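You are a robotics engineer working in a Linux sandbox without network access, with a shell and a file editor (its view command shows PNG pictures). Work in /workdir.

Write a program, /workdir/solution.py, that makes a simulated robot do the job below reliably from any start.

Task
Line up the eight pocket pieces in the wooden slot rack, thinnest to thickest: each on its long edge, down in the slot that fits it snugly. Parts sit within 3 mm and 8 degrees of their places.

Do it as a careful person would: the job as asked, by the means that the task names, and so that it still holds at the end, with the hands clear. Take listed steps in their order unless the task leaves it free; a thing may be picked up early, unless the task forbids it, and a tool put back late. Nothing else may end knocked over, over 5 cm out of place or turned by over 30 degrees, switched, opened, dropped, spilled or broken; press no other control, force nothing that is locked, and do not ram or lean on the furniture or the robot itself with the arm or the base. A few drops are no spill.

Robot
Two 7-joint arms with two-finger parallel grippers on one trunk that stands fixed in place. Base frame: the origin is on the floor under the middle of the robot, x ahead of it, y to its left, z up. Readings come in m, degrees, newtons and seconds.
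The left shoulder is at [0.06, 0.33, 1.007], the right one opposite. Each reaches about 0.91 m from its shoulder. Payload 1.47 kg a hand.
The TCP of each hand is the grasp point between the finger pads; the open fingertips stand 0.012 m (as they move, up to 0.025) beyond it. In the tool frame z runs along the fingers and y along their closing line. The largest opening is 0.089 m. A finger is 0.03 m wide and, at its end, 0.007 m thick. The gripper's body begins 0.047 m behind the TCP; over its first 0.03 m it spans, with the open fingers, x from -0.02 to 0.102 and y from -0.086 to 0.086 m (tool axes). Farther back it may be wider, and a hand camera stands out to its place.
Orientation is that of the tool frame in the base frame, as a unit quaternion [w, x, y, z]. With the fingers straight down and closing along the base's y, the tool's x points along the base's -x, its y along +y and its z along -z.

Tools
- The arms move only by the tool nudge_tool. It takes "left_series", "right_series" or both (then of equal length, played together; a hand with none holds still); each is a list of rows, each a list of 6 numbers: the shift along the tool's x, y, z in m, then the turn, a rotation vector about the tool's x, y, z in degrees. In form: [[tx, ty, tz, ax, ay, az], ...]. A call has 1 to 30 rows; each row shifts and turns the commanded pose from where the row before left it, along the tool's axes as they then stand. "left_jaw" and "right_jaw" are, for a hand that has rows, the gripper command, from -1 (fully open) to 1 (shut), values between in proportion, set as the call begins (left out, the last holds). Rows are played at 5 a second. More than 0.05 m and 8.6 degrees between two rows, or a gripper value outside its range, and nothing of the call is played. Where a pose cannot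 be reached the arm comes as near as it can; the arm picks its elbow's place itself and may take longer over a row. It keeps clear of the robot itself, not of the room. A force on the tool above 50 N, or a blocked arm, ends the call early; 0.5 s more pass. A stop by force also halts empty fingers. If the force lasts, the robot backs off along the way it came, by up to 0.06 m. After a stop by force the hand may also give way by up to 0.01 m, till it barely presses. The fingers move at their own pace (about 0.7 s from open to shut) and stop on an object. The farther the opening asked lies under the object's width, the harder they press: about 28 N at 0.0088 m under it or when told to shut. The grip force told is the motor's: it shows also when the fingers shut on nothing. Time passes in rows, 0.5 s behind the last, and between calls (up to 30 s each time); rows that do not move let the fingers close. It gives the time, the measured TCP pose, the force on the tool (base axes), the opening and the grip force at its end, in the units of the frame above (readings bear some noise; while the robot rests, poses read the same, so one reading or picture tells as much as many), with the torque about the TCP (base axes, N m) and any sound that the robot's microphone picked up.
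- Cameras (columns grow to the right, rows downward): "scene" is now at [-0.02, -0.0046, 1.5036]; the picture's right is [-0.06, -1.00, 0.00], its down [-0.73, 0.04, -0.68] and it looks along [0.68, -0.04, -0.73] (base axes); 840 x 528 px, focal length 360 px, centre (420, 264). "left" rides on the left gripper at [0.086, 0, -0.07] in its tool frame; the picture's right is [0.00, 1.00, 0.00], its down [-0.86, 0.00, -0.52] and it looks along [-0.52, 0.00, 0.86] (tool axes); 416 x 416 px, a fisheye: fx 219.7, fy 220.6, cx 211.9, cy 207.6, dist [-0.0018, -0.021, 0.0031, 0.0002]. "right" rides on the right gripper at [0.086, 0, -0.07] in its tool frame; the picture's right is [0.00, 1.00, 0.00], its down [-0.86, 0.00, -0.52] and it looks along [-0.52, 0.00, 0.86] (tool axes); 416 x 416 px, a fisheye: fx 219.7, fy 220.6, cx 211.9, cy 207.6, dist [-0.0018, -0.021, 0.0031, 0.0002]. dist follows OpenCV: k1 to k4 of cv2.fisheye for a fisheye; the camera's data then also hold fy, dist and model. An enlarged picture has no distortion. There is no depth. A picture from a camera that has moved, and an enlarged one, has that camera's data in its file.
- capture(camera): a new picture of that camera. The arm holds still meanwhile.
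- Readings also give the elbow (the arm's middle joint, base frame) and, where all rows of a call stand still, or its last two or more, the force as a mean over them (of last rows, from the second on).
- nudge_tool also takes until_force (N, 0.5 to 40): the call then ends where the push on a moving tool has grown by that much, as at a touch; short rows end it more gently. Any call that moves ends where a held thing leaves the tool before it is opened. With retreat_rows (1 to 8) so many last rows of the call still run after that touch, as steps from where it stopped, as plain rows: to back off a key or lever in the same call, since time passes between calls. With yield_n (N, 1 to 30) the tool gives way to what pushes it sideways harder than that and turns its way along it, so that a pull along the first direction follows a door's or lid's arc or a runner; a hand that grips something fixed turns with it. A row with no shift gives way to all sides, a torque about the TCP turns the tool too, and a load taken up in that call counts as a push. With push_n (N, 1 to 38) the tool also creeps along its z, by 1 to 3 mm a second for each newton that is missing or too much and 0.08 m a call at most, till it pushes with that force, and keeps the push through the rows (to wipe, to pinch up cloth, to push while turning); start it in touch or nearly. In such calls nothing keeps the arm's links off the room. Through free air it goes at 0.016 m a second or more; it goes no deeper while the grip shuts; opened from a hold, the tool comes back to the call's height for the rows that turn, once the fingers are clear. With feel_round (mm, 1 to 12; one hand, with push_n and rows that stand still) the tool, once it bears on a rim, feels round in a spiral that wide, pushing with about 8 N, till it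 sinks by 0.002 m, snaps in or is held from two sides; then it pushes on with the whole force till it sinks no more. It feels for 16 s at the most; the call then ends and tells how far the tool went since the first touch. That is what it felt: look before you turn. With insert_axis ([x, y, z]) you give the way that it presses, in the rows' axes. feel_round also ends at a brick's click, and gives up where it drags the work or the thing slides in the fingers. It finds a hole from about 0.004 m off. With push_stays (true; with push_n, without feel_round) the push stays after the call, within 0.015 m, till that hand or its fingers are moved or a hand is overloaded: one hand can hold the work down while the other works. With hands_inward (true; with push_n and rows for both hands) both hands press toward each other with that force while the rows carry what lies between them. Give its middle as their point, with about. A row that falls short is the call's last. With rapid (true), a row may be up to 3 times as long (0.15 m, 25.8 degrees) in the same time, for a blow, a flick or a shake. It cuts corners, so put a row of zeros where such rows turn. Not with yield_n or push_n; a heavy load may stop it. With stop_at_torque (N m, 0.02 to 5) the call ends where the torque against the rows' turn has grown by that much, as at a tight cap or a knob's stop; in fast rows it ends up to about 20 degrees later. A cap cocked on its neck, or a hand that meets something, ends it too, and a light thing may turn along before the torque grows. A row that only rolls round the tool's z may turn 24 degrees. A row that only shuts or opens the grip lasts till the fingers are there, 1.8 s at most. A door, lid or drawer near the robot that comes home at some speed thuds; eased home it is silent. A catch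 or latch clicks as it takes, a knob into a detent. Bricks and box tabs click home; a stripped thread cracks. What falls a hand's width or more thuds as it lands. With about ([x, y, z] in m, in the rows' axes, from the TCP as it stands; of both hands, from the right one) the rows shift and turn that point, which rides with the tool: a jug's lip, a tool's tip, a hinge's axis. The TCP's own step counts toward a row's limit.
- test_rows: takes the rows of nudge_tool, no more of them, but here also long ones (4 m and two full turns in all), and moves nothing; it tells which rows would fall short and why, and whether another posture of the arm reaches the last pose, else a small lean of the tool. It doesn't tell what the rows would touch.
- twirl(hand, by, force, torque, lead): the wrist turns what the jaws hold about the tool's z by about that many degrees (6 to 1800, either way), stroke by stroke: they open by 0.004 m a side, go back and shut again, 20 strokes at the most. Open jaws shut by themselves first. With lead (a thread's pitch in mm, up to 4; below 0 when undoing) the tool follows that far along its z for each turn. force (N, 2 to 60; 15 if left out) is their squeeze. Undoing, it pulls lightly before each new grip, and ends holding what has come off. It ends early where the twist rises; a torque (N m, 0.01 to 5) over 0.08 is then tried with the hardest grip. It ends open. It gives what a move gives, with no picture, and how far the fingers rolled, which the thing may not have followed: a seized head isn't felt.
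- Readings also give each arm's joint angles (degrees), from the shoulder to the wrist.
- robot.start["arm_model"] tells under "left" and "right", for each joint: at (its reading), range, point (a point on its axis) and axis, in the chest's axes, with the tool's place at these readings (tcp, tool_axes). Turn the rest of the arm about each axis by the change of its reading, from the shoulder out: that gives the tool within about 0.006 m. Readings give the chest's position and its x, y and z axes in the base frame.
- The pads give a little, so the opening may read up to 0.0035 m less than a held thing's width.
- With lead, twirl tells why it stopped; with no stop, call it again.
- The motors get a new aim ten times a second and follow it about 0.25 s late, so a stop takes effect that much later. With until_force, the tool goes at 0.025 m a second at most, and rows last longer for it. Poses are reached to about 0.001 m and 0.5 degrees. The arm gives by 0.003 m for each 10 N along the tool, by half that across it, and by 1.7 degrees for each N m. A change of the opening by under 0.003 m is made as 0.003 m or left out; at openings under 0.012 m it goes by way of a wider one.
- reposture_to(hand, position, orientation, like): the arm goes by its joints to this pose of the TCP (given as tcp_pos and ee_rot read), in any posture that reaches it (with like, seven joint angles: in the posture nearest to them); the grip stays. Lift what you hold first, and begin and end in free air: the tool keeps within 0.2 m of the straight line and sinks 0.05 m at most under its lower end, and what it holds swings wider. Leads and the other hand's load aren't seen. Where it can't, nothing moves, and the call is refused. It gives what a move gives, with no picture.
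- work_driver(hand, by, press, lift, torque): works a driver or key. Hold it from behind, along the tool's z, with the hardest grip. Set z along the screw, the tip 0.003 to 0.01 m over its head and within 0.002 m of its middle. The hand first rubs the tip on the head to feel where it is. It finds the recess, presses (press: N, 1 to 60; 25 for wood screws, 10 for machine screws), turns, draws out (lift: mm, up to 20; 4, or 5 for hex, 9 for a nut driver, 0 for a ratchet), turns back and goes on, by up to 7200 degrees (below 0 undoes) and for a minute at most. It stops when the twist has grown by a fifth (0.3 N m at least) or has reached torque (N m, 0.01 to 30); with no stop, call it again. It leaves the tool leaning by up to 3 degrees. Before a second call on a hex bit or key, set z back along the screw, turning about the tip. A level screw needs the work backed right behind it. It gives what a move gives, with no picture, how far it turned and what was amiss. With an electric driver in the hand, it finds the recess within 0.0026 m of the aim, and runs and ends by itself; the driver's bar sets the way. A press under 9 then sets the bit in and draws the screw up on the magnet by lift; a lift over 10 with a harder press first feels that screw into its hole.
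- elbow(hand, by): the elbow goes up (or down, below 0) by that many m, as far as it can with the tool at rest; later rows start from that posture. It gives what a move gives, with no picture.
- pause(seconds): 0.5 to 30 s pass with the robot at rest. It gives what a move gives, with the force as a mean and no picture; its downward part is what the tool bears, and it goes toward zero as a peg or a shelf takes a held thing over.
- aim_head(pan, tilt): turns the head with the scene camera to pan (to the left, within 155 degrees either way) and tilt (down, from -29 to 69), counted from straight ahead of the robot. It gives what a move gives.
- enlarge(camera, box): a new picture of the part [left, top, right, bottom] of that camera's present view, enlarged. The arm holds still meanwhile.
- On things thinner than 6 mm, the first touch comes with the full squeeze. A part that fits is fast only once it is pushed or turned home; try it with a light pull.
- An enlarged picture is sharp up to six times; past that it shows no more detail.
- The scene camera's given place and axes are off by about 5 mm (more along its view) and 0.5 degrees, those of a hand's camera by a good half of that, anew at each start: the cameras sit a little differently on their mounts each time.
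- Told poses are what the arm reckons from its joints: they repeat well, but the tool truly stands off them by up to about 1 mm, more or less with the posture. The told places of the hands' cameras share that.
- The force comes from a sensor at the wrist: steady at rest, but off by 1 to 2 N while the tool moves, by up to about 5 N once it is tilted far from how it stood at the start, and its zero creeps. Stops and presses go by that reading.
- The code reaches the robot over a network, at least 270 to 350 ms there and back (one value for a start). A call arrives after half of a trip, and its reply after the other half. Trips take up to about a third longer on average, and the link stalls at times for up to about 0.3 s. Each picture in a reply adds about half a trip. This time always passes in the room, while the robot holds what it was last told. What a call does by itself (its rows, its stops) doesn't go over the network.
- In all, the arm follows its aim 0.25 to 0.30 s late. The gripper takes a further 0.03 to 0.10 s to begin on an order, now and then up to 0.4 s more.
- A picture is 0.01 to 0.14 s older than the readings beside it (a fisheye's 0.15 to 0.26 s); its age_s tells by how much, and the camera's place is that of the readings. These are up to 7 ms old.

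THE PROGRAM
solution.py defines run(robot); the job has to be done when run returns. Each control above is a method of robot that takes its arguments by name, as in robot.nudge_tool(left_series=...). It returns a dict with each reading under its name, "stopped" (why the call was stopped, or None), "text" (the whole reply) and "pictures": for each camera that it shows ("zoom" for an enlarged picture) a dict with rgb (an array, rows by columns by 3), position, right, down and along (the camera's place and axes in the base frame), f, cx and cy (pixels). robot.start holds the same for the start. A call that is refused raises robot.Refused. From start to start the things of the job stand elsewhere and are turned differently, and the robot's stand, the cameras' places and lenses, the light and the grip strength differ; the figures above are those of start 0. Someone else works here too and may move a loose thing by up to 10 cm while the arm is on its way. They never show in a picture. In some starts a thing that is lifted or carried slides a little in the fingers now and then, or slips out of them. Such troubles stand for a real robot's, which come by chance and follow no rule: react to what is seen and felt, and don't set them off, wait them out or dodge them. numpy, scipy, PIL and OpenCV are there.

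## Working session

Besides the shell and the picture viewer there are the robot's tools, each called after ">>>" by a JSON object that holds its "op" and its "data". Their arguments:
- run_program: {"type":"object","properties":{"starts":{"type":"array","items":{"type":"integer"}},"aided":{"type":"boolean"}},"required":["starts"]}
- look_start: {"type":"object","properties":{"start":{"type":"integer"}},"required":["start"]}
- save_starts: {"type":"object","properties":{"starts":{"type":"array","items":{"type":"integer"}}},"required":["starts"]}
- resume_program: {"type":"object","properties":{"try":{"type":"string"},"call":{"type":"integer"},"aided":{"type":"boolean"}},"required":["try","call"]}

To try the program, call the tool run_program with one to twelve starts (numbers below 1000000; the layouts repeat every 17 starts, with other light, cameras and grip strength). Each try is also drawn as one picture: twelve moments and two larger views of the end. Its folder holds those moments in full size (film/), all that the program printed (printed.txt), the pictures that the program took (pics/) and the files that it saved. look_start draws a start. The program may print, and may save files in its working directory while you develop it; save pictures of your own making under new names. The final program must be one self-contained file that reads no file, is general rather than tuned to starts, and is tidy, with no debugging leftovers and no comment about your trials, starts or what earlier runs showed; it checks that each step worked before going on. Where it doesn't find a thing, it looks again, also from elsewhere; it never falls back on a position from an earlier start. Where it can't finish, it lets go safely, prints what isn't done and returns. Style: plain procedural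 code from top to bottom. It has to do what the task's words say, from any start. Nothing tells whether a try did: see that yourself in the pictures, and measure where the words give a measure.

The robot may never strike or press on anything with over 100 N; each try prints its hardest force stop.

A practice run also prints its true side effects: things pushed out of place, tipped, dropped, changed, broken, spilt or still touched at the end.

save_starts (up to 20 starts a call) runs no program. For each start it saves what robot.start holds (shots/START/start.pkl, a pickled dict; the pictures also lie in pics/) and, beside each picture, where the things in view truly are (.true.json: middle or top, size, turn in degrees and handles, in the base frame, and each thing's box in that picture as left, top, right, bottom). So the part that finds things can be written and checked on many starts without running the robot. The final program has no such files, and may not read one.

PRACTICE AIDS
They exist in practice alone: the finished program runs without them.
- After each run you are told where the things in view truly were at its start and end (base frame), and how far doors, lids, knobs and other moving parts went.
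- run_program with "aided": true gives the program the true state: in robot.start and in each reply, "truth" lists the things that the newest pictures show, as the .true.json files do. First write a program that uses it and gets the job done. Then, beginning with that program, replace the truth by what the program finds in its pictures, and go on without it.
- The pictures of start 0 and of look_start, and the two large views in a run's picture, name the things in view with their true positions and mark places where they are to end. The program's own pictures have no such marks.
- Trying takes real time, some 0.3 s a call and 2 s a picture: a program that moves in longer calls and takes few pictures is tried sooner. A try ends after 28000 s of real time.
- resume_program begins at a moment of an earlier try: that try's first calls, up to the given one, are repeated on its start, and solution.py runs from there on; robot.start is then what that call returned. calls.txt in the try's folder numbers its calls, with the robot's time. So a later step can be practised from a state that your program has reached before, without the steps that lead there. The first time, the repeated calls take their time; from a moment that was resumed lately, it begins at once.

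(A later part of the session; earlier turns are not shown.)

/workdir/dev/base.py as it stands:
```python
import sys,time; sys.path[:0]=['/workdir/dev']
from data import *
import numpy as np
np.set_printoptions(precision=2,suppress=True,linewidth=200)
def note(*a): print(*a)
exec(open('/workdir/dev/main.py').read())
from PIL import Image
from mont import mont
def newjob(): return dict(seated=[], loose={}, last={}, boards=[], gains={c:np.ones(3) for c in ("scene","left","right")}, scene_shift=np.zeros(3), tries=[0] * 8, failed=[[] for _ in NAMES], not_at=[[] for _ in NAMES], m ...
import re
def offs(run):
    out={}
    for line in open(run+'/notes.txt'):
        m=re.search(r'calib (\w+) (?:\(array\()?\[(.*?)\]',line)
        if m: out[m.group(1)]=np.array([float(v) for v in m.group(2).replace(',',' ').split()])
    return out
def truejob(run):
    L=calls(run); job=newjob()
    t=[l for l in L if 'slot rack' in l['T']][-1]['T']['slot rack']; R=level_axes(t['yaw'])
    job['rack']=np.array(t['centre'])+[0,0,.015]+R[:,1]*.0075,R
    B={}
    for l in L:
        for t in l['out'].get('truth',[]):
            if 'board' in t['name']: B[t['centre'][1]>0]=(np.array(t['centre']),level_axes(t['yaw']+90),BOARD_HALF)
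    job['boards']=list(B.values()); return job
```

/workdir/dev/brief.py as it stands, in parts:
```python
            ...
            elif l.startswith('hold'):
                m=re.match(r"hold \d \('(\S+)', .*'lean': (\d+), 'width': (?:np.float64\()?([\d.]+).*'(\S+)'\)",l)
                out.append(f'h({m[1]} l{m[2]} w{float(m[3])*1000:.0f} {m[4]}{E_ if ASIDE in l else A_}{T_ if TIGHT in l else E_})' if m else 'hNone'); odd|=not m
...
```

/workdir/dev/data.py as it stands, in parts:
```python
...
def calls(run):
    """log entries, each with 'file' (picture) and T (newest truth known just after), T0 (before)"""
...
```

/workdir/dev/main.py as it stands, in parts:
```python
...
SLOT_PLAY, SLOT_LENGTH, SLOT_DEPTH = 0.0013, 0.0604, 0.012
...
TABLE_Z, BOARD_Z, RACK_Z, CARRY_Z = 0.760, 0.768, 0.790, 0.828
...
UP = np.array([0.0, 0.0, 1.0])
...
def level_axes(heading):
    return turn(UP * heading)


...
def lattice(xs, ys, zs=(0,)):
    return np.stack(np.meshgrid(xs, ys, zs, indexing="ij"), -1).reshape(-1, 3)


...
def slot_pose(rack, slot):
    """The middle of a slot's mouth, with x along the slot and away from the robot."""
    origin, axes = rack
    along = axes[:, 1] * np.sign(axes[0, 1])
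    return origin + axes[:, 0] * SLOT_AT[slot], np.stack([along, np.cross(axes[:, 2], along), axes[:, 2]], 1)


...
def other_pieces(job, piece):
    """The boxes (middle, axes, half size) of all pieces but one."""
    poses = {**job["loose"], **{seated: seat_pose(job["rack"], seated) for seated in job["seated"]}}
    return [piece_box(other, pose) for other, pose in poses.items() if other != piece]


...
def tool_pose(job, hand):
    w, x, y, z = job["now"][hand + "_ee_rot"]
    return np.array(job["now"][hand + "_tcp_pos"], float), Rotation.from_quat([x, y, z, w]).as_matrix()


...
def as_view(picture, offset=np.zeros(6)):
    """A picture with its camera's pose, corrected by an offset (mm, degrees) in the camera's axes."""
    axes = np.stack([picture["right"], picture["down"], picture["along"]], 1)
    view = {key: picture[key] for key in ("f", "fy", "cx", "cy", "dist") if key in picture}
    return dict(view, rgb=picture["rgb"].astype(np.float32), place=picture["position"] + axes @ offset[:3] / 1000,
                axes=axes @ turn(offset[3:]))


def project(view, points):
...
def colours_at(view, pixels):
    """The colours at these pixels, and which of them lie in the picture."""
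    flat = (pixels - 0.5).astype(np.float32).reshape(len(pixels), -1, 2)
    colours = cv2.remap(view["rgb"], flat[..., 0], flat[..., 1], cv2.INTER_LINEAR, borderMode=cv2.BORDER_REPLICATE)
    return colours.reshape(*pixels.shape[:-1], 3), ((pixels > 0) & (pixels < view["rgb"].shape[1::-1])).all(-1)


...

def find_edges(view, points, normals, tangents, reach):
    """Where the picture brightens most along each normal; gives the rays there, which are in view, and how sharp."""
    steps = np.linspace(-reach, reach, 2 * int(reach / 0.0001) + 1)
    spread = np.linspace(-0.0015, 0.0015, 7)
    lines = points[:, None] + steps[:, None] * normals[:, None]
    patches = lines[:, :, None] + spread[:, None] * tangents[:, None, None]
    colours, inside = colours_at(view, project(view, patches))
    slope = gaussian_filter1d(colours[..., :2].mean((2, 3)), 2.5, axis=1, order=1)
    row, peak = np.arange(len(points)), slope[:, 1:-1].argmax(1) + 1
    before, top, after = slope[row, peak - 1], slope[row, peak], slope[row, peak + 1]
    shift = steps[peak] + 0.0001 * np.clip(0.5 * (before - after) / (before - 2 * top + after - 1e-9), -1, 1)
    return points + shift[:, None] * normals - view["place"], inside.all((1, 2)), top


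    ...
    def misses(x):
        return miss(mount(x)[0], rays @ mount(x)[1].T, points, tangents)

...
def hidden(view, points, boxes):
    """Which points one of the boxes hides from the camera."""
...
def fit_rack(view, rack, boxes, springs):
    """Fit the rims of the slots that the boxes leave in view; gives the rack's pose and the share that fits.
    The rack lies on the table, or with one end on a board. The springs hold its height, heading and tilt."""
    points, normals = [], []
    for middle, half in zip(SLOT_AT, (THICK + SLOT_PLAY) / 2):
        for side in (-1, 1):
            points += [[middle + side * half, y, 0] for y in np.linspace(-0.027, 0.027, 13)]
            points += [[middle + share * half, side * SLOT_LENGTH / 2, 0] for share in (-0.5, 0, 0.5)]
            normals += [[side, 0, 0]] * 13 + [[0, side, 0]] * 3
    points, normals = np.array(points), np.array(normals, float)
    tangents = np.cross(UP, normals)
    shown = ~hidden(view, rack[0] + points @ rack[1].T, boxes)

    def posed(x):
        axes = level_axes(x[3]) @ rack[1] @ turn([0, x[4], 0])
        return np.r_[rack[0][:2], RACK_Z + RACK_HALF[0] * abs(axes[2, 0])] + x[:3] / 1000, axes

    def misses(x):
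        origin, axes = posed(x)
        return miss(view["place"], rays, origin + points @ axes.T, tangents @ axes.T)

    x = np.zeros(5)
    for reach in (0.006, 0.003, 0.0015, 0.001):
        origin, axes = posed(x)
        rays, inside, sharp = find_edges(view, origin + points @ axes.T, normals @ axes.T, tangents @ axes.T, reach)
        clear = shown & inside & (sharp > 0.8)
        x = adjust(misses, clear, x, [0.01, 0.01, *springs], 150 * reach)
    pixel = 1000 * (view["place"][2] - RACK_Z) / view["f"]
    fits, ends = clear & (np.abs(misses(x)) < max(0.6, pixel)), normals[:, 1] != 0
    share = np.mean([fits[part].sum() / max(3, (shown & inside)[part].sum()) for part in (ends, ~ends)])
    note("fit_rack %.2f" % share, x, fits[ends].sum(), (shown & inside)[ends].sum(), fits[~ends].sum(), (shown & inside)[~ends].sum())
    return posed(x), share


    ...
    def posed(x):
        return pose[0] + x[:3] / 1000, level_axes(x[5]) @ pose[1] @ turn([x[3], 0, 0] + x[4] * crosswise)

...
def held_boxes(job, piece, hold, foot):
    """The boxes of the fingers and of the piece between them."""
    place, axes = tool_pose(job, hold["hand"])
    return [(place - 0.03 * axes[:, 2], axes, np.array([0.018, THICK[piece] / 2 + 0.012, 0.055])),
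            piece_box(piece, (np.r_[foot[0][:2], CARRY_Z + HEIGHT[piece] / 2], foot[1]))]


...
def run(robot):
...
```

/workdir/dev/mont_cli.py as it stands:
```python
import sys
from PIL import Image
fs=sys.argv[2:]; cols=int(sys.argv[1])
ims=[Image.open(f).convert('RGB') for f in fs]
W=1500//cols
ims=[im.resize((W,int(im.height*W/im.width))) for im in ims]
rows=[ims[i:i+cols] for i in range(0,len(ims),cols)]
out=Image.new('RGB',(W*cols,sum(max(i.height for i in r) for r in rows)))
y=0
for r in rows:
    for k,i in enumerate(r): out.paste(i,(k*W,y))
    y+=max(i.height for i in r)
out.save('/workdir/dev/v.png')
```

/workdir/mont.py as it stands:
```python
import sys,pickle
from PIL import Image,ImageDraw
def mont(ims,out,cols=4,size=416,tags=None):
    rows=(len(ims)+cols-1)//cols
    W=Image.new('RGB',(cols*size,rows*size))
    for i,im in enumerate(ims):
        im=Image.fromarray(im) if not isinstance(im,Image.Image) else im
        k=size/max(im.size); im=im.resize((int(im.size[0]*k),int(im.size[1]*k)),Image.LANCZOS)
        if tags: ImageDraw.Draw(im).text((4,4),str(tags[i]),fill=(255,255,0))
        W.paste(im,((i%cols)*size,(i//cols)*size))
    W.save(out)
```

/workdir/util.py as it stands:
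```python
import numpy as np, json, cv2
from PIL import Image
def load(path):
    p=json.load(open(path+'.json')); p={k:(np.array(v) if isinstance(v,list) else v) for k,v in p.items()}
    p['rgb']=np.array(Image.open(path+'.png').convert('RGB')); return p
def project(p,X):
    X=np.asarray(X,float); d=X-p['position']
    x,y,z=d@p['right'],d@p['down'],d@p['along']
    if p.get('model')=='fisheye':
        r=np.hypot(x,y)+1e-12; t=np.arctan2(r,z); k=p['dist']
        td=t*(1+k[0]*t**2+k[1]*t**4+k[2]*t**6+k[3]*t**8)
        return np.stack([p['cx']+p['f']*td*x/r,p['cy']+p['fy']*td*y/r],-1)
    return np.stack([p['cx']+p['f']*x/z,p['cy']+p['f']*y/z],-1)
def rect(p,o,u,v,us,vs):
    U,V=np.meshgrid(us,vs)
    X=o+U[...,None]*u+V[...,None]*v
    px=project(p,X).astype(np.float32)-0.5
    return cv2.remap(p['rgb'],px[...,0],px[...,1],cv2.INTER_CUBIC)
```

```bash
cd /workdir && python - <<'EOF'
import sys; sys.path[:0]=['/workdir','/workdir/dev']
from data import calls
L=calls('runs/042_start2002')
fs=[L[n-1]['file']+'.png' for n in (19,29,53,74,145,167)]
print(fs)
import subprocess; subprocess.run(['python','dev/mont_cli.py','3']+fs)
EOF
sed -n 1,60p dev/t22.py
```

```text
['runs/042_start2002/pics/024_left.png', 'runs/042_start2002/pics/037_zoom.png', 'runs/042_start2002/pics/068_zoom.png', 'runs/042_start2002/pics/094_zoom.png', 'runs/042_start2002/pics/175_zoom.png', 'runs/042_start2002/pics/200_zoom.png']
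import sys
SRC=sys.argv[1]
exec(open('/workdir/dev/base.py').read().replace("dev/main.py","dev/"+SRC))
note=lambda *a:None
park=lambda *a:None
def truth0(run):
    s=int(run.split('start')[1])%17
    return {t['name']:t for t in json.load(open(f'/workdir/shots/{s}/pics/000_scene.true.json'))['things']}
def cases(run):
    L=calls(run); shift=np.zeros(3); first=None; aided=any(l['T'] for l in L); prev=None
    lines=open(run+'/notes.txt').read().split('\n'); k=0
    last=max(i for i,l in enumerate(lines) if 'SURVEY False' in l)
    for j,line in enumerate(lines):
        m=re.match(r'\[\d+\] shift \[(.*?)\]',line)
        if m: shift=shift+np.array([float(v) for v in m[1].split()])/1000
        m=re.match(r'\[(\d+)\] SURVEY False seated \[(.*?)\]',line)
        if not m: continue
        n=int(m[1]); Z=[l['file'] for l in L[:n] if l['call']=='enlarge' and l['args']['camera']=='scene'][-3:]
        first=first or Z; seated=[int(v) for v in m[2].split(',') if v]
        T={k:np.array(t['centre']) for k,t in (L[n-1]['T'] if aided else truth0(run)).items()}
        if not aided and Z!=first:
            if run.endswith('100') and n in(102,175): T[NAMES[0]]=np.array([.632,-.129,.773])
            elif run.endswith('109') and n in (33,167): pass
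            else: continue
        key=str([(T[NAMES[i]]*100).round() for i in PIECES])
        if len(seated)<8 and key!=prev: yield dict(run=run[-12:],n=n,Z=Z,first=first,seated=seated,T=T,shift=shift.copy())
        prev=key
_sg=sightings; SG={}
def sightings(job,views,piece,*a):
    SG[piece]=_sg(job,views,piece,*a); return SG[piece]
def one(e):
    global looks_from_head
    mk=lambda Z:[dict(v,place=v['place']+e['shift']) for v in (as_view(load(f)) for f in Z)]
    job=dict(newjob(),seated=list(e['seated']),rack=None,rack_measured=False)
    fv=mk(e['first']); job['boards']=find_boards(fv)
    job['first_views']=balanced(job,'scene',fv) if 'balanced' in globals() else fv
    looks_from_head=lambda job:mk(e['Z']); SG.clear(); t=time.time()
    ok=survey(job,False); out=[]
    for i in PIECES:
        if i in e['seated']:
            if i not in job['seated']: out.append((i,'unseated',0,0))
            continue
        c=e['T'][NAMES[i]]
        if c[2]<0.7 or i not in SG: continue
        d=lambda p:np.linalg.norm((p[0]-c)[:2])
        others=[e['T'][n] for k,n in enumerate(NAMES) if k!=i and k not in e['seated']]
        good=max([s for s,_,p in SG[i] if d(p)<0.03],default=0)
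        bad=max([s for s,_,p in SG[i] if d(p)>=0.03 and all(np.linalg.norm((p[0]-o)[:2])>0.03 for o in others)],default=0)
        out.append((i,'ok' if i in job['loose'] and d(job['loose'][i])<0.03 else 'WRONG',round(float(good),2),round(float(bad),2)))
    return e['run'],e['n'],out,time.time()-t
if __name__=='__main__':
    from multiprocessing import Pool
    E=[e for r in sorted(glob.glob('/workdir/runs/0*')) if r.split('/')[-1][:3] in sys.argv[2:] for e in cases(r)]
    cv2.setNumThreads(1); print(len(E),flush=True)
    R=Pool(2).map(one,E,1)
    for r in R:
        w=[o for o in r[2] if o[1]!='ok']
        if w: print(r[0],r[1],*w)
    for i in PIECES:
        O=[o for r in R for o in r[2] if o[0]==i and o[1]!='unseated']
```

View /workdir/dev/v.png

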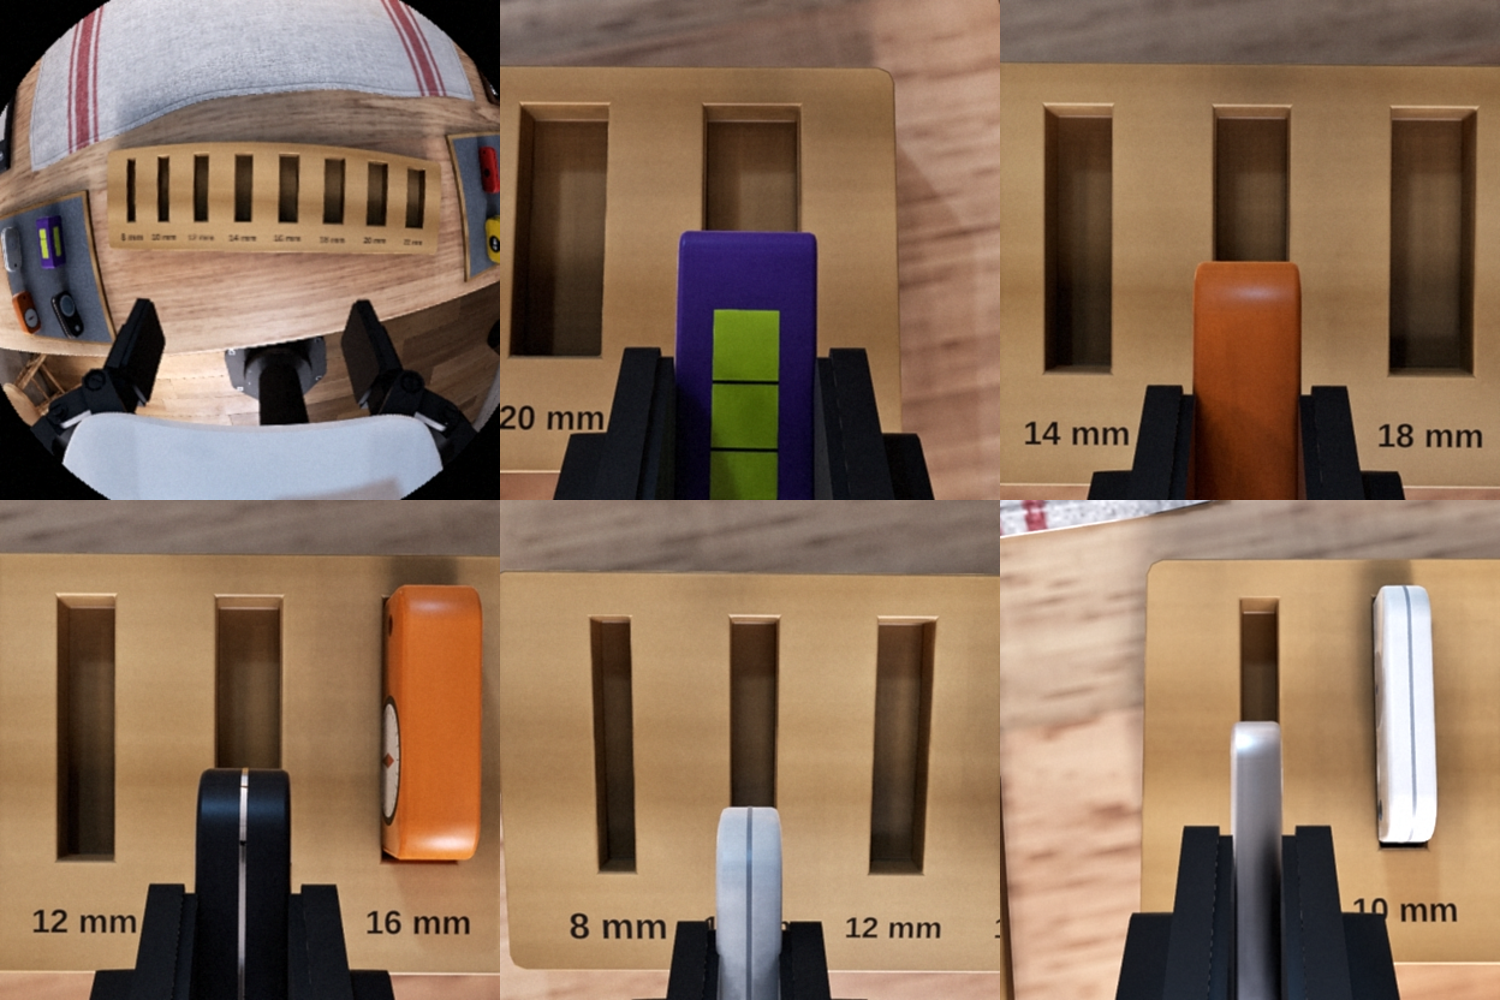

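```bash
cd /workdir && head -30 dev/trace.py | cut -c1-200; cat util.py | head -30; cat dev/base.py | cut -c1-220; ls runs | cut -c1-3 | uniq -c | tr '\n' ' '; nproc; ls shots/0/pics; python -c "
import json;print([t for t in json.load(open('shots/0/pics/000_scene.true.json'))['things'] if 'rack' in t['name']])"
```

```text
import sys,pickle,numpy as np
from scipy.spatial.transform import Rotation as Rot
np.set_printoptions(precision=1,suppress=True,linewidth=200)
NAMES = ["bottle opener", "key finder", "keyring light", "pocket loupe", "pocket compass","pill case", "pocket tape measure", "pocket level"]
def trace(run,a=None,b=None,name=None):
    L=pickle.load(open(run+'/log.pkl','rb')); last={}; held={}
    for k,l in enumerate(L):
        o=l['out']; T={t['name']:t for t in o.get('truth',[])}
        for h in('left','right'):
            if h+'_tcp_pos' not in o: continue
            g=o[h+'_finger_gap']; f=o[h+'_grip_force']
            if f>8 and g>0.005 and h not in held: held[h]=NAMES[int(np.clip(round((g*1000-8)/2),0,7))]
            if h not in held: continue
            n=held[h]; t=T.get(n); q=o[h+'_ee_rot']; R=Rot.from_quat([*q[1:],q[0]]).as_matrix(); p=np.array(o[h+'_tcp_pos'])
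            y=R[:,1]; x=np.cross([0,0,1],y); 
            if t:
                d=np.array(t['centre'])-p; v=np.array([d@x*1000,d[2]*1000,t['tilt']])
                ch=n in last and abs(v-last[n]).max()>2.2
                if ch or (a is not None and a<=k<=b): print(run[-8:],k+1,l['call'],o['clock'],n,'rel',last.get(n),'->',v,'gap',g,f,'tcp',p*1000,'F',o[h+'_contact_force'],(o['stopped'] or '')[:100])
                last[n]=v
            if f<8 or g<0.005:
                if g<0.005: print(run[-8:],k+1,l['call'],o['clock'],n,'LOST',t,o['stopped'],p*1000)
                del held[h]
if __name__=='__main__':
    for r in sys.argv[1:]: trace(r)
import numpy as np, json, cv2
from PIL import Image
def load(path):
    p=json.load(open(path+'.json')); p={k:(np.array(v) if isinstance(v,list) else v) for k,v in p.items()}
    p['rgb']=np.array(Image.open(path+'.png').convert('RGB')); return p
def project(p,X):
    X=np.asarray(X,float); d=X-p['position']
    x,y,z=d@p['right'],d@p['down'],d@p['along']
    if p.get('model')=='fisheye':
        r=np.hypot(x,y)+1e-12; t=np.arctan2(r,z); k=p['dist']
        td=t*(1+k[0]*t**2+k[1]*t**4+k[2]*t**6+k[3]*t**8)
        return np.stack([p['cx']+p['f']*td*x/r,p['cy']+p['fy']*td*y/r],-1)
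    return np.stack([p['cx']+p['f']*x/z,p['cy']+p['f']*y/z],-1)
def rect(p,o,u,v,us,vs):
    U,V=np.meshgrid(us,vs)
    X=o+U[...,None]*u+V[...,None]*v
    px=project(p,X).astype(np.float32)-0.5
    return cv2.remap(p['rgb'],px[...,0],px[...,1],cv2.INTER_CUBIC)
import sys,time; sys.path[:0]=['/workdir/dev']
from data import *
import numpy as np
np.set_printoptions(precision=2,suppress=True,linewidth=200)
def note(*a): print(*a)
exec(open('/workdir/dev/main.py').read())
from PIL import Image
from mont import mont
def newjob(): return dict(seated=[], loose={}, last={}, boards=[], gains={c:np.ones(3) for c in ("scene","left","right")}, scene_shift=np.zeros(3), tries=[0] * 8, failed=[[] for _ in NAMES], not_at=[[] for _ in NAMES], m
import re
def offs(run):
    out={}
    for line in open(run+'/notes.txt'):
        m=re.search(r'calib (\w+) (?:\(array\()?\[(.*?)\]',line)
        if m: out[m.group(1)]=np.array([float(v) for v in m.group(2).replace(',',' ').split()])
    return out
def truejob(run):
    L=calls(run); job=newjob()
    t=[l for l in L if 'slot rack' in l['T']][-1]['T']['slot rack']; R=level_axes(t['yaw'])
    job['rack']=np.array(t['centre'])+[0,0,.015]+R[:,1]*.0075,R
    B={}
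    for l in L:
        for t in l['out'].get('truth',[]):
            if 'board' in t['name']: B[t['centre'][1]>0]=(np.array(t['centre']),level_axes(t['yaw']+90),BOARD_HALF)
    job['boards']=list(B.values()); return job
      1 002       1 003       1 004       2 005       2 006      12 007       1 008       8 009       1 010       1 011       2 012       3 013       1 014       4 015       3 016       6 017      12 018      10 019       4 020       3 021       1 022      12 023       3 024       5 025       3 026       4 027       4 028      12 029       3 030      12 031       8 032      12 033       1 034       1 035       1 036       1 037       6 038      12 039      12 040       1 041      12 042 2
000_left.json
000_left.png
000_left.true.json
000_right.json
000_right.png
000_right.true.json
000_scene.json
000_scene.png
000_scene.true.json
[{'name': 'slot rack', 'centre': [0.663, 0.053, 0.778], 'size': [0.335, 0.096, 0.03], 'yaw': -81.0, 'tilt': 1, 'foot_top_z': [0.76, 0.796], 'box': [323, 239, 450, 287]}]
```

```bash
cd /workdir && cat > dev/t39.py <<'EOF'
# collects close-up rack fits from logged runs
exec(open('/workdir/dev/base.py').read())
note=lambda *a:None
out=[]
for run in sorted(glob.glob('/workdir/runs/0*')):
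    if run.split('/')[-1][:3] not in ('023','029','031','032','038','039','042') or not glob.glob(run+'/log.pkl'): continue
    L=calls(run); off=offs(run); s=int(run.split('start')[1])%17
    t=[t for t in json.load(open(f'/workdir/shots/{s}/pics/000_scene.true.json'))['things'] if t['name']=='slot rack'][0]
    R=level_axes(t['yaw']); true=(np.r_[t['centre'][:2],RACK_Z]+R[:,1]*.0075,R)
    job=dict(newjob(),rack=None); seated=[]; piece=None
    for line in open(run+'/notes.txt'):
        m=re.match(r'\[(\d+)\] +(\w+)\??(.*)',line)
        if not m: continue
        n,w,rest=int(m[1]),m[2],m[3]
        if w=='SURVEY': seated=[int(v) for v in re.search(r'seated \[(.*?)\]',rest)[1].split(',') if v]; piece=None
        if w=='PIECE':
            if piece is not None: seated=seated+[piece]
            piece=int(rest.split()[0])
        if w=='fit_rack':
            l=L[n-1]; h=l['args']['camera']
            if 'file' not in l: continue
            if l['call']=='capture':
                if job['rack'] is None:
                    v=as_view(load(l['file']),off[h]); job['rack'],sh=fit_rack(v,true,[],[0.3,0.1,2])
                    out.append(dict(run=run[-13:],n=n,file=l['file'],off=off[h],kind='whole',true=true,rack=true,boxes=[],piece=None))
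                continue
            job['now']=L[n-2]['out']; job['seated']=seated
            if h+'_tcp_pos' not in job['now'] or piece is None: continue
            lean=np.degrees(np.arccos(-tool_pose(job,h)[1][2,2])); mouth,axes=slot_pose(job['rack'],piece)
            foot=mouth-(0.025+0.00035*lean)*axes[:,0],axes
            boxes=other_pieces(job,piece)+held_boxes(job,piece,dict(hand=h),foot)
            out.append(dict(run=run[-13:],n=n,file=l['file'],off=off[h],kind='close',true=true,rack=job['rack'],boxes=boxes,piece=piece,lean=lean))
pickle.dump(out,open('/workdir/dev/rackfits.pkl','wb')); print(len(out))
EOF
python dev/t39.py
cat > dev/t40.py <<'EOF'
import sys
SRC=sys.argv[1]
exec(open('/workdir/dev/base.py').read().replace("dev/main.py","dev/"+SRC))
note=lambda *a:None
def one(e):
    v=as_view(load(e['file']),e['off']); res=[]
    for d in (0,-0.003,0.003):
        prior=(e['rack'][0]+d*slot_pose(e['rack'],0)[1][:,0],e['rack'][1])
        r,sh=fit_rack(v,prior,e['boxes'],[1,1,20] if e['kind']=='close' else [0.3,0.1,2])
        p=e['piece'] if e['piece'] is not None else 4
        m,ax=slot_pose(r,p); ref=e['rack'] if e['kind']=='close' else e['true']
        res.append(np.r_[ax.T@(m-slot_pose(ref,p)[0])*1000,sh])
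    return res
from multiprocessing import Pool
E=pickle.load(open('/workdir/dev/rackfits.pkl','rb')); cv2.setNumThreads(1)
R=np.array(Pool(2).map(one,E,8)); pickle.dump(R,open('/workdir/dev/rf_'+SRC[:-3]+'.pkl','wb'))
for kind in ('whole','close'):
    k=np.array([e['kind']==kind for e in E]); r=R[k]; ok=r[:,:,3]>0.6
    print(kind,len(r),'share>0.6:',ok.mean(0))
    for j in range(3):
        a=r[ok[:,j],j]; print('  along pct 1,5,50,95,99',np.percentile(a[:,0],[1,5,50,95,99]),'|>1.8|',(abs(a[:,0])>1.8).sum(),'across',np.percentile(a[:,1],[1,50,99]))
print([(e['run'],e['n'],e['piece'],round(e.get('lean',0)),r[0,0].round(1),r[0,3].round(2)) for e,r in zip(E,R) if abs(r[0,0])>1.8 or r[0,3]<0.6][:45])
EOF
time python dev/t40.py main.py | sed 's/np.float64//g'
```

```text
744
whole 74 share>0.6: [1. 1. 1.]
  along pct 1,5,50,95,99 [-2.39 -1.58  0.03  1.87  2.99] |>1.8| 8 across [-1.66  0.29  1.98]
  along pct 1,5,50,95,99 [-2.4  -1.57  0.03  1.89  2.99] |>1.8| 8 across [-1.64  0.29  1.94]
  along pct 1,5,50,95,99 [-2.39 -1.6   0.04  1.85  3.  ] |>1.8| 8 across [-1.66  0.3   1.95]
close 670 share>0.6: [0.97 0.98 0.96]
  along pct 1,5,50,95,99 [-4.05 -3.2  -0.44  0.84  2.47] |>1.8| 82 across [-2.71 -0.15  2.5 ]
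  along pct 1,5,50,95,99 [-4.61 -3.29 -0.47  0.82  2.37] |>1.8| 89 across [-2.55 -0.15  2.5 ]
  along pct 1,5,50,95,99 [-2.95 -1.67 -0.28  2.79  7.12] |>1.8| 68 across [-2.43 -0.14  2.5 ]
[('/023_start133', 95, 0, 40, (2.3), (1.0)), ('/023_start133', 110, 2, 30, (2.4), (0.97)), ('/023_start133', 125, 5, 10, (2.9), (0.81)), ('/023_start133', 129, 5, 10, (1.9), (0.78)), ('/023_start133', 133, 5, 10, (2.6), (0.81)), ('/023_start133', 137, 5, 10, (2.1), (0.79)), ('/023_start133', 158, 5, 10, (2.3), (1.0)), ('/023_start133', 173, 6, 0, (2.7), (1.0)), ('/023_start140', 96, 0, 40, (-1.9), (1.0)), ('/029_start144', 19, None, 0, (2.3), (1.0)), ('/029_start144', 85, 3, 10, (-1.9), (0.99)), ('/029_start144', 120, 0, 10, (-3.2), (0.74)), ('/029_start144', 142, 2, 0, (-3.4), (0.64)), ('/029_start144', 176, 5, 0, (-3.1), (0.65)), ('/029_start144', 197, 6, 10, (-3.3), (0.83)), ('/029_start144', 236, 7, 10, (-3.7), (1.0)), ('/029_start144', 284, 1, 10, (-3.6), (1.0)), ('/029_start145', 92, 1, 1, (0.0), (0.0)), ('/029_start145', 214, 0, 20, (0.0), (0.0)), ('/029_start145', 240, 2, 1, (0.0), (0.0)), ('/029_start145', 306, 5, 0, (0.0), (0.0)), ('/029_start145', 327, 6, 0, (0.0), (0.0)), ('/029_start145', 568, 1, 0, (-1.4), (0.58)), ('/029_start145', 611, 1, 0, (0.0), (0.0)), ('/029_start145', 638, 1, 20, (-2.7), (0.49)), ('/029_start145', 665, 1, 30, (-3.0), (0.58)), ('/029_start145', 694, 1, 10, (-3.1), (0.47)), ('/029_start145', 755, 1, 0, (-3.9), (0.49)), ('/029_start145', 764, 1, 0, (-3.1), (0.7)), ('/029_start145', 804, 0, 20, (1.6), (0.47)), ('/029_start145', 844, 0, 0, (-5.3), (0.42)), ('/029_start145', 880, 1, 0, (0.0), (0.0)), ('/029_start145', 907, 1, 0, (-2.8), (0.31)), ('/029_start145', 934, 1, 0, (-2.9), (0.33)), ('/029_start153', 25, None, 0, (1.9), (1.0)), ('/029_start153',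 118, 0, 40, (-4.7), (1.0)), ('/029_start153', 155, 2, 30, (-2.6), (0.79)), ('/029_start153', 175, 5, 10, (-2.7), (0.62)), ('/029_start153', 179, 5, 10, (-2.7), (0.62)), ('/029_start153', 202, 6, 10, (-2.5), (0.78)), ('/029_start153', 229, 6, 10, (-2.4), (1.0)), ('/029_start153', 239, 6, 10, (-2.9), (1.0)), ('/029_start153', 267, 6, 10, (-3.1), (1.0)), ('/029_start153', 292, 6, 10, (-2.9), (1.0)), ('/029_start153', 303, 6, 10, (-3.4), (1.0))]/workdir/dev/t39.py:29: RuntimeWarning: invalid value encountered in arccos
  lean=np.degrees(np.arccos(-tool_pose(job,h)[1][2,2])); mouth,axes=slot_pose(job['rack'],piece)

real	1m11.222s
user	1m46.083s
sys	0m15.745s
```

```bash
cd /workdir && cat > dev/t41.py <<'EOF'
exec(open('/workdir/dev/base.py').read())
note=lambda *a:None
E=pickle.load(open('/workdir/dev/rackfits.pkl','rb')); R=pickle.load(open('/workdir/dev/rf_main.pkl','rb'))
bad=[i for i,(e,r) in enumerate(zip(E,R)) if e['kind']=='close' and r[0,0]<-2.4 and r[0,3]>0.6]
good=[i for i,(e,r) in enumerate(zip(E,R)) if e['kind']=='close' and abs(r[0,0])<1 and r[0,3]>0.6]
seen=set(); pick_=[]
for i in bad:
    if E[i]['run'] not in seen: seen.add(E[i]['run']); pick_.append(i)
pick_=pick_[:12]+good[::45][:12]
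tiles=[]
for i in pick_:
    e=E[i]; v=as_view(load(e['file']),e['off']); m,ax=slot_pose(e['rack'],e['piece'])
    g=m+lattice(SLOT_LENGTH/2+np.arange(0.009,-0.009,-0.0001),np.arange(0.006,-0.006,-0.0001)).reshape(180,120,3)@ax.T
    c=colours_at(v,project(v,g))[0]; prof=gaussian_filter1d(c[::-1,45:75,:2].mean((1,2)),2.5,order=1)[::-1]
    t=np.zeros((180,250,3),np.uint8); t[:,:120]=np.clip(c,0,255)
    cv2.line(t,(150,0),(150,180),(90,90,90)); cv2.line(t,(120,90),(250,90),(90,90,90))
    cv2.polylines(t,[np.int32(np.stack([150+prof*12,np.arange(180)],1))],False,(255,255,0))
    cv2.putText(t,e['run'][-4:]+' %d'%e['piece'],(175,15),0,0.4,(255,255,255)); tiles.append(t)
while len(tiles)%6: tiles.append(tiles[0]*0)
Image.fromarray(np.vstack([np.hstack(tiles[k:k+6]) for k in range(0,len(tiles),6)])).save('/workdir/dev/v.png'); print(len(bad),len(seen))
EOF
python dev/t41.py
```

```text
52 9
```

View /workdir/dev/v.png

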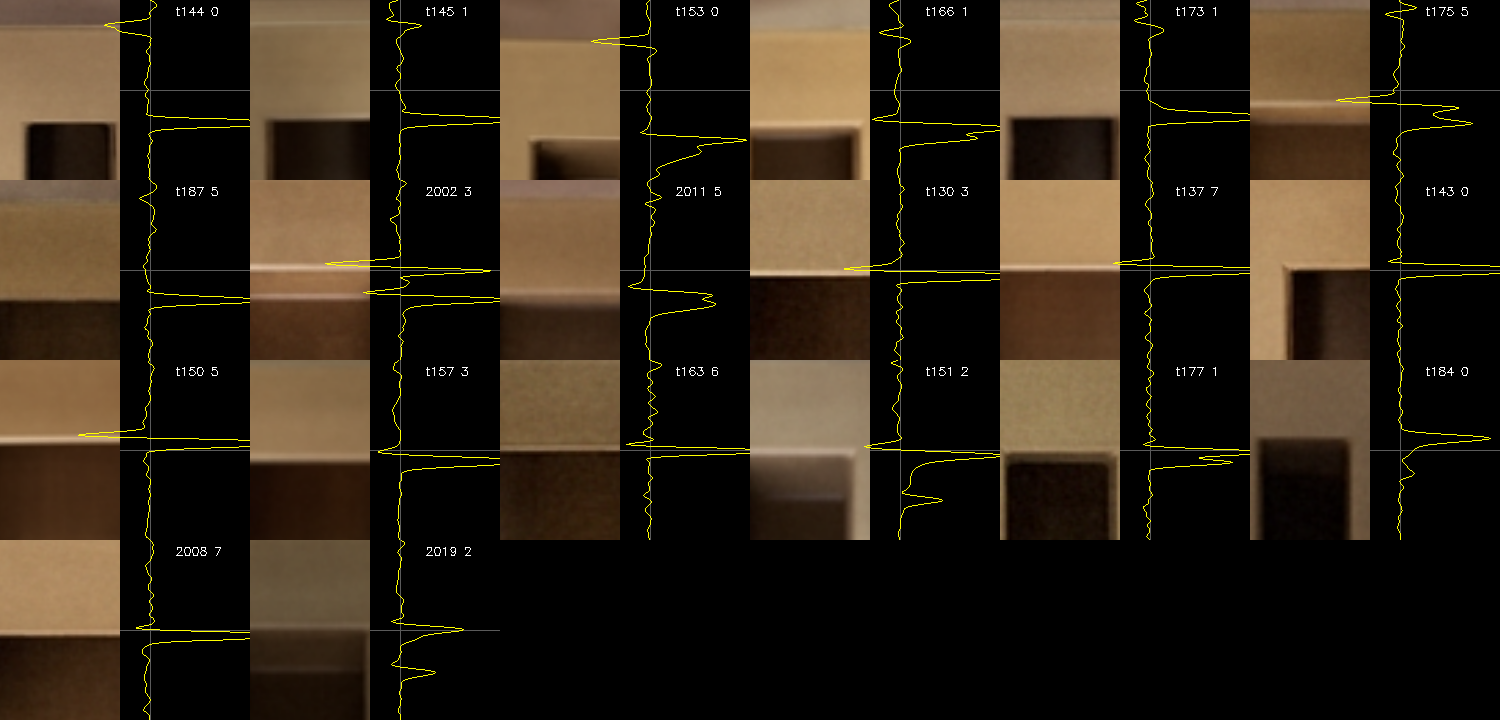

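```bash
cd /workdir && cp dev/main.py dev/main_v11.py && python - <<'EOF'
s = open('dev/main.py').read()
def rep(a, b):
    global s
    assert s.count(a) == 1, (s.count(a), a)
    s = s.replace(a, b)
rep('''def find_edges(view, points, normals, tangents, reach):
    """Where the picture brightens most along each normal; gives the rays there, which are in view, and how sharp."""
''', '''def find_edges(view, points, normals, tangents, reach, enough=1.0):
    """The last edge along each normal where the picture brightens by enough of the most it does.

    Gives the rays to the edges, which of them are in view, and how sharp they are."""
''')
rep('''    row, peak = np.arange(len(points)), slope[:, 1:-1].argmax(1) + 1
''', '''    inner = slope[:, 1:-1]
    strong = (inner >= (enough * inner.max(1))[:, None]) & (inner >= slope[:, :-2])
    row, peak = np.arange(len(points)), np.where(strong, np.arange(1, len(steps) - 1), inner.argmax(1)[:, None] + 1).max(1)
''')
rep('''    tangents = np.cross(UP, normals)
    shown = ~hidden(view, rack[0] + points @ rack[1].T, boxes)
''', '''    tangents, ends = np.cross(UP, normals), normals[:, 1] != 0
    shown = ~hidden(view, rack[0] + points @ rack[1].T, boxes)
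''')
rep('''    x = np.zeros(5)
    for reach in (0.006, 0.003, 0.0015, 0.001):
        origin, axes = posed(x)
        rays, inside, sharp = find_edges(view, origin + points @ axes.T, normals @ axes.T, tangents @ axes.T, reach)
''', '''    # The foot of a lit end wall can show more sharply than the rim beyond it.
    x = np.zeros(5)
    for reach in (0.006, 0.003, 0.0015, 0.001):
        origin, axes = posed(x)
        rays, inside, sharp = find_edges(view, origin + points @ axes.T, normals @ axes.T, tangents @ axes.T, reach,
                                         np.where(ends, 0.4, 1))
''')
rep('''    fits, ends = clear & (np.abs(misses(x)) < max(0.6, pixel)), normals[:, 1] != 0
''', '''    fits = clear & (np.abs(misses(x)) < max(0.6, pixel))
''')
open('dev/main_x.py', 'w').write(s)
EOF
python dev/t40.py main_x.py | head -8 | sed 's/np.float64//g'
cat > dev/t42.py <<'EOF'
import pickle,numpy as np,sys
np.set_printoptions(precision=2,suppress=True,linewidth=200)
E=pickle.load(open('/workdir/dev/rackfits.pkl','rb')); A=pickle.load(open('/workdir/dev/rf_main.pkl','rb')); B=pickle.load(open('/workdir/dev/rf_main_x.pkl','rb'))
for e,a,b in zip(E,A,B):
    if abs(a[0,0]-b[0,0])>0.9 or abs(a[0,3]-b[0,3])>0.2: print(e['run'],e['n'],e['piece'],a[0,[0,1,3]],b[0,[0,1,3]])
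for X in (A,B):
    ok=X[:,0,3]>0.6; print('mean share %.3f'%X[ok,0,3].mean(),'start-dependent (-3,+3):',[(abs(X[ok,j,0]-X[ok,0,0])>1).sum() for j in (1,2)], 'of which accepted',[((abs(X[ok,j,0]-X[ok,0,0])>1)&(X[ok,j,3]>0.6)).sum() for j in (1,2)])
EOF
python dev/t42.py | sed 's/np.int64//g'
```

```text
whole 74 share>0.6: [1. 1. 1.]
  along pct 1,5,50,95,99 [-2.35 -1.58  0.04  1.86  2.99] |>1.8| 8 across [-1.66  0.28  1.97]
  along pct 1,5,50,95,99 [-2.33 -1.58  0.04  1.85  2.98] |>1.8| 8 across [-1.65  0.29  1.94]
  along pct 1,5,50,95,99 [-2.35 -1.6   0.03  1.88  3.  ] |>1.8| 8 across [-1.66  0.3   1.97]
close 670 share>0.6: [0.97 0.98 0.96]
  along pct 1,5,50,95,99 [-4.03 -3.08 -0.42  0.94  2.47] |>1.8| 79 across [-2.71 -0.15  2.5 ]
  along pct 1,5,50,95,99 [-4.61 -3.19 -0.43  0.89  2.37] |>1.8| 81 across [-2.55 -0.15  2.5 ]
  along pct 1,5,50,95,99 [-2.43 -1.53 -0.23  6.42  8.42] |>1.8| 75 across [-2.44 -0.15  2.51]
/029_start145 755 1 [-3.88 -2.09  0.49] [ 0.47 -1.33  0.4 ]
/029_start145 844 0 [-5.34 -2.48  0.42] [ 6.58 -2.31  0.49]
/029_start145 907 1 [-2.82 -1.6   0.31] [ 6.19 -1.53  0.47]
/029_start145 934 1 [-2.86 -1.38  0.33] [-0.97 -1.33  0.25]
/029_start151 121 6 [-1.62  2.73  1.  ] [-0.13  2.73  1.  ]
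/032_start142 325 5 [-0.08 -0.89  0.97] [ 1.   -0.91  1.  ]
/038_start175 169 5 [-3.3   0.18  0.83] [-1.8   0.18  1.  ]
/039_start185 163 6 [-1.42 -1.18  1.  ] [-0.19 -1.19  1.  ]
042_start2002 74 3 [-2.91  0.14  0.88] [-0.09  0.13  1.  ]
042_start2002 167 0 [-3.91 -0.43  1.  ] [-0.04 -0.41  1.  ]
042_start2005 139 5 [-0.7   1.55  1.  ] [0.86 1.56 1.  ]
042_start2015 112 0 [-0.11 -0.11  1.  ] [ 1.29 -0.11  1.  ]
mean share 0.978 start-dependent (-3,+3): [(7), (44)] of which accepted [(7), (36)]
mean share 0.978 start-dependent (-3,+3): [(2), (58)] of which accepted [(2), (45)]
```

```bash
cd /workdir && python - <<'EOF'
s = open('dev/main_x.py').read()
a='''    for reach in (0.006, 0.003, 0.0015, 0.001):
        origin, axes = posed(x)
        rays, inside, sharp = find_edges(view, origin + points @ axes.T, normals @ axes.T, tangents @ axes.T, reach,
                                         np.where(ends, 0.4, 1))
'''
assert a in s
for name,plan in dict(y='((0.009, 1), (0.0045, 0.4), (0.0015, 1), (0.001, 1))', z='((0.009, 1), (0.005, 0.4), (0.003, 0.4), (0.0015, 1), (0.001, 1))').items():
    b=f'''    for reach, enough in {plan}:
        origin, axes = posed(x)
        rays, inside, sharp = find_edges(view, origin + points @ axes.T, normals @ axes.T, tangents @ axes.T, reach,
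                                         np.where(ends, enough, 1))
'''
    open(f'dev/main_{name}.py','w').write(s.replace(a,b))
EOF
cat > dev/t43.py <<'EOF'
import sys
SRC=sys.argv[1]
exec(open('/workdir/dev/base.py').read().replace("dev/main.py","dev/"+SRC))
note=lambda *a:None
D=[(0,0),(-4,0),(4,0),(-8,0),(8,0),(0,4),(0,-7),(12,0)]
def one(a):
    e,ref=a
    v=as_view(load(e['file']),e['off']); res=[]; m0,ax=slot_pose(e['rack'],e['piece'])
    for d in D:
        prior=(e['rack'][0]+ax@np.r_[ref[:2]+d,0]/1000,e['rack'][1])
        r,sh=fit_rack(v,prior,e['boxes'],[1,1,20])
        res.append(np.r_[(ax.T@(slot_pose(r,e['piece'])[0]-m0)*1000-ref[:3])[:2],sh])
    return res
from multiprocessing import Pool
E=pickle.load(open('/workdir/dev/rackfits.pkl','rb')); B=pickle.load(open('/workdir/dev/rf_main_x.pkl','rb')); cv2.setNumThreads(1)
A=[(e,b[0]) for e,b in zip(E,B) if e['kind']=='close' and b[0,3]>0.75 and ('2002' in e['run'] or e['n']%2)]
R=np.array(Pool(2).map(one,A,8)); print(SRC,len(A))
for j,d in enumerate(D):
    r=R[:,j]; acc=r[:,2]>0.6; wrong=(abs(r[:,0])>1.6)|(abs(r[:,1])>0.5)
    print('  ',d,'right',(acc&~wrong).sum(),'rejected',(~acc).sum(),'WRONG',(acc&wrong).sum(), [(A[i][0]['run'][-4:],A[i][0]['n'],r[i,:2].round(1).tolist()) for i in np.where(acc&wrong)[0][:3]] if j<3 else '')
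EOF
for v in main main_x main_y main_z; do python dev/t43.py $v.py; done
```

```text
main.py 347
   (0, 0) right 339 rejected 0 WRONG 8 [('t143', 137, [-0.0, -0.5]), ('t153', 155, [0.0, 1.2]), ('t153', 339, [0.0, 0.5])]
   (-4, 0) right 334 rejected 0 WRONG 13 [('t143', 137, [-0.0, -0.6]), ('t153', 155, [-4.1, 1.2]), ('t153', 339, [0.0, 0.6])]
   (4, 0) right 341 rejected 1 WRONG 5 [('t153', 155, [-0.0, 1.2]), ('t153', 487, [0.0, 0.5]), ('t153', 641, [0.0, 1.6])]
   (-8, 0) right 18 rejected 142 WRONG 187 
   (8, 0) right 4 rejected 95 WRONG 248 
   (0, 4) right 324 rejected 1 WRONG 22 
   (0, -7) right 221 rejected 107 WRONG 19 
   (12, 0) right 0 rejected 90 WRONG 257 
main_x.py 347
   (0, 0) right 341 rejected 0 WRONG 6 [('t143', 137, [-0.0, -0.5]), ('t153', 155, [0.0, 1.2]), ('t153', 339, [0.0, 0.5])]
   (-4, 0) right 341 rejected 1 WRONG 5 [('t143', 137, [-0.0, -0.6]), ('t153', 339, [0.0, 0.6]), ('t153', 487, [0.0, 0.6])]
   (4, 0) right 318 rejected 0 WRONG 29 [('t131', 139, [9.8, -0.0]), ('t133', 173, [8.5, -0.0]), ('t141', 141, [9.5, 0.0])]
   (-8, 0) right 39 rejected 151 WRONG 157 
   (8, 0) right 11 rejected 100 WRONG 236 
   (0, 4) right 325 rejected 1 WRONG 21 
   (0, -7) right 222 rejected 107 WRONG 18 
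   (12, 0) right 0 rejected 134 WRONG 213 
main_y.py 347
   (0, 0) right 340 rejected 0 WRONG 7 [('t143', 137, [-0.0, -0.5]), ('t153', 155, [0.0, 1.2]), ('t153', 339, [0.0, 0.5])]
   (-4, 0) right 341 rejected 0 WRONG 6 [('t143', 137, [-0.0, -0.6]), ('t153', 155, [-4.1, 1.2]), ('t153', 339, [0.0, 0.6])]
   (4, 0) right 339 rejected 0 WRONG 8 [('t153', 155, [-0.0, 1.2]), ('t153', 267, [-0.2, -1.1]), ('t153', 361, [-0.0, -1.3])]
   (-8, 0) right 325 rejected 11 WRONG 11 
   (8, 0) right 286 rejected 12 WRONG 49 
   (0, 4) right 331 rejected 2 WRONG 14 
   (0, -7) right 322 rejected 14 WRONG 11 
   (12, 0) right 3 rejected 106 WRONG 238 
main_z.py 347
   (0, 0) right 340 rejected 0 WRONG 7 [('t143', 137, [-0.0, -0.5]), ('t153', 155, [0.0, 1.2]), ('t153', 339, [0.0, 0.5])]
   (-4, 0) right 340 rejected 0 WRONG 7 [('t143', 137, [-0.0, -0.6]), ('t153', 155, [-4.1, 1.2]), ('t153', 339, [0.0, 0.6])]
   (4, 0) right 339 rejected 0 WRONG 8 [('t153', 155, [-0.0, 1.2]), ('t153', 267, [-0.2, -1.1]), ('t153', 361, [-0.0, -1.3])]
   (-8, 0) right 326 rejected 9 WRONG 12 
   (8, 0) right 286 rejected 14 WRONG 47 
   (0, 4) right 329 rejected 1 WRONG 17 
   (0, -7) right 323 rejected 12 WRONG 12 
   (12, 0) right 3 rejected 110 WRONG 234 
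```

```bash
cd /workdir && python - <<'EOF'
s = open('dev/main_y.py').read()
a='        clear = shown & inside & (sharp > 0.8)\n'
assert a in s
for name,k in dict(y2=0.2,y3=0.3).items():
    open(f'dev/main_{name}.py','w').write(s.replace(a,f'        clear = shown & inside & (sharp > max(0.8, {k} * np.median(sharp[shown & inside]) if (shown & inside).any() else 0))\n'))
EOF
for v in main_y2 main_y3; do python dev/t43.py $v.py | cut -c1-60; done
python - <<'EOF'
import glob,re,numpy as np
n=0
for f in sorted(glob.glob('/workdir/runs/0*/notes.txt')):
    P=[(float(m[1]),np.array([float(v) for v in m[2].split()])) for m in re.finditer(r'find_rack (\S+) \[(.*?)\]',open(f).read())]
    P=[p for s,p in P if s>0.4]
    if len(P)>2:
        n+=1; d=np.linalg.norm(P[-1]-P[1])
        if d>6: print(f[14:-10],P[1],P[-1],round(d))
print(n)
EOF
```

```text
main_y2.py 347
   (0, 0) right 340 rejected 0 WRONG 7 [('t143', 137, [-0.0,
   (-4, 0) right 341 rejected 0 WRONG 6 [('t143', 137, [-0.0
   (4, 0) right 339 rejected 1 WRONG 7 [('t153', 155, [-0.0,
   (-8, 0) right 325 rejected 11 WRONG 11 
   (8, 0) right 289 rejected 15 WRONG 43 
   (0, 4) right 331 rejected 2 WRONG 14 
   (0, -7) right 321 rejected 16 WRONG 10 
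   (12, 0) right 3 rejected 158 WRONG 186 
main_y3.py 347
   (0, 0) right 340 rejected 0 WRONG 7 [('t143', 137, [-0.0,
   (-4, 0) right 341 rejected 0 WRONG 6 [('t143', 137, [-0.0
   (4, 0) right 339 rejected 1 WRONG 7 [('t153', 155, [-0.0,
   (-8, 0) right 326 rejected 11 WRONG 10 
   (8, 0) right 295 rejected 15 WRONG 37 
   (0, 4) right 331 rejected 2 WRONG 14 
   (0, -7) right 320 rejected 18 WRONG 9 
   (12, 0) right 0 rejected 184 WRONG 163 
012_start8 [658. -40.] [652. -44.] 7
019_start113 [582. -62.] [576. -64.] 6
023_start134 [748.  42.] [742.  40.] 6
025_start15 [748.  44.] [742.  42.] 6
146
```

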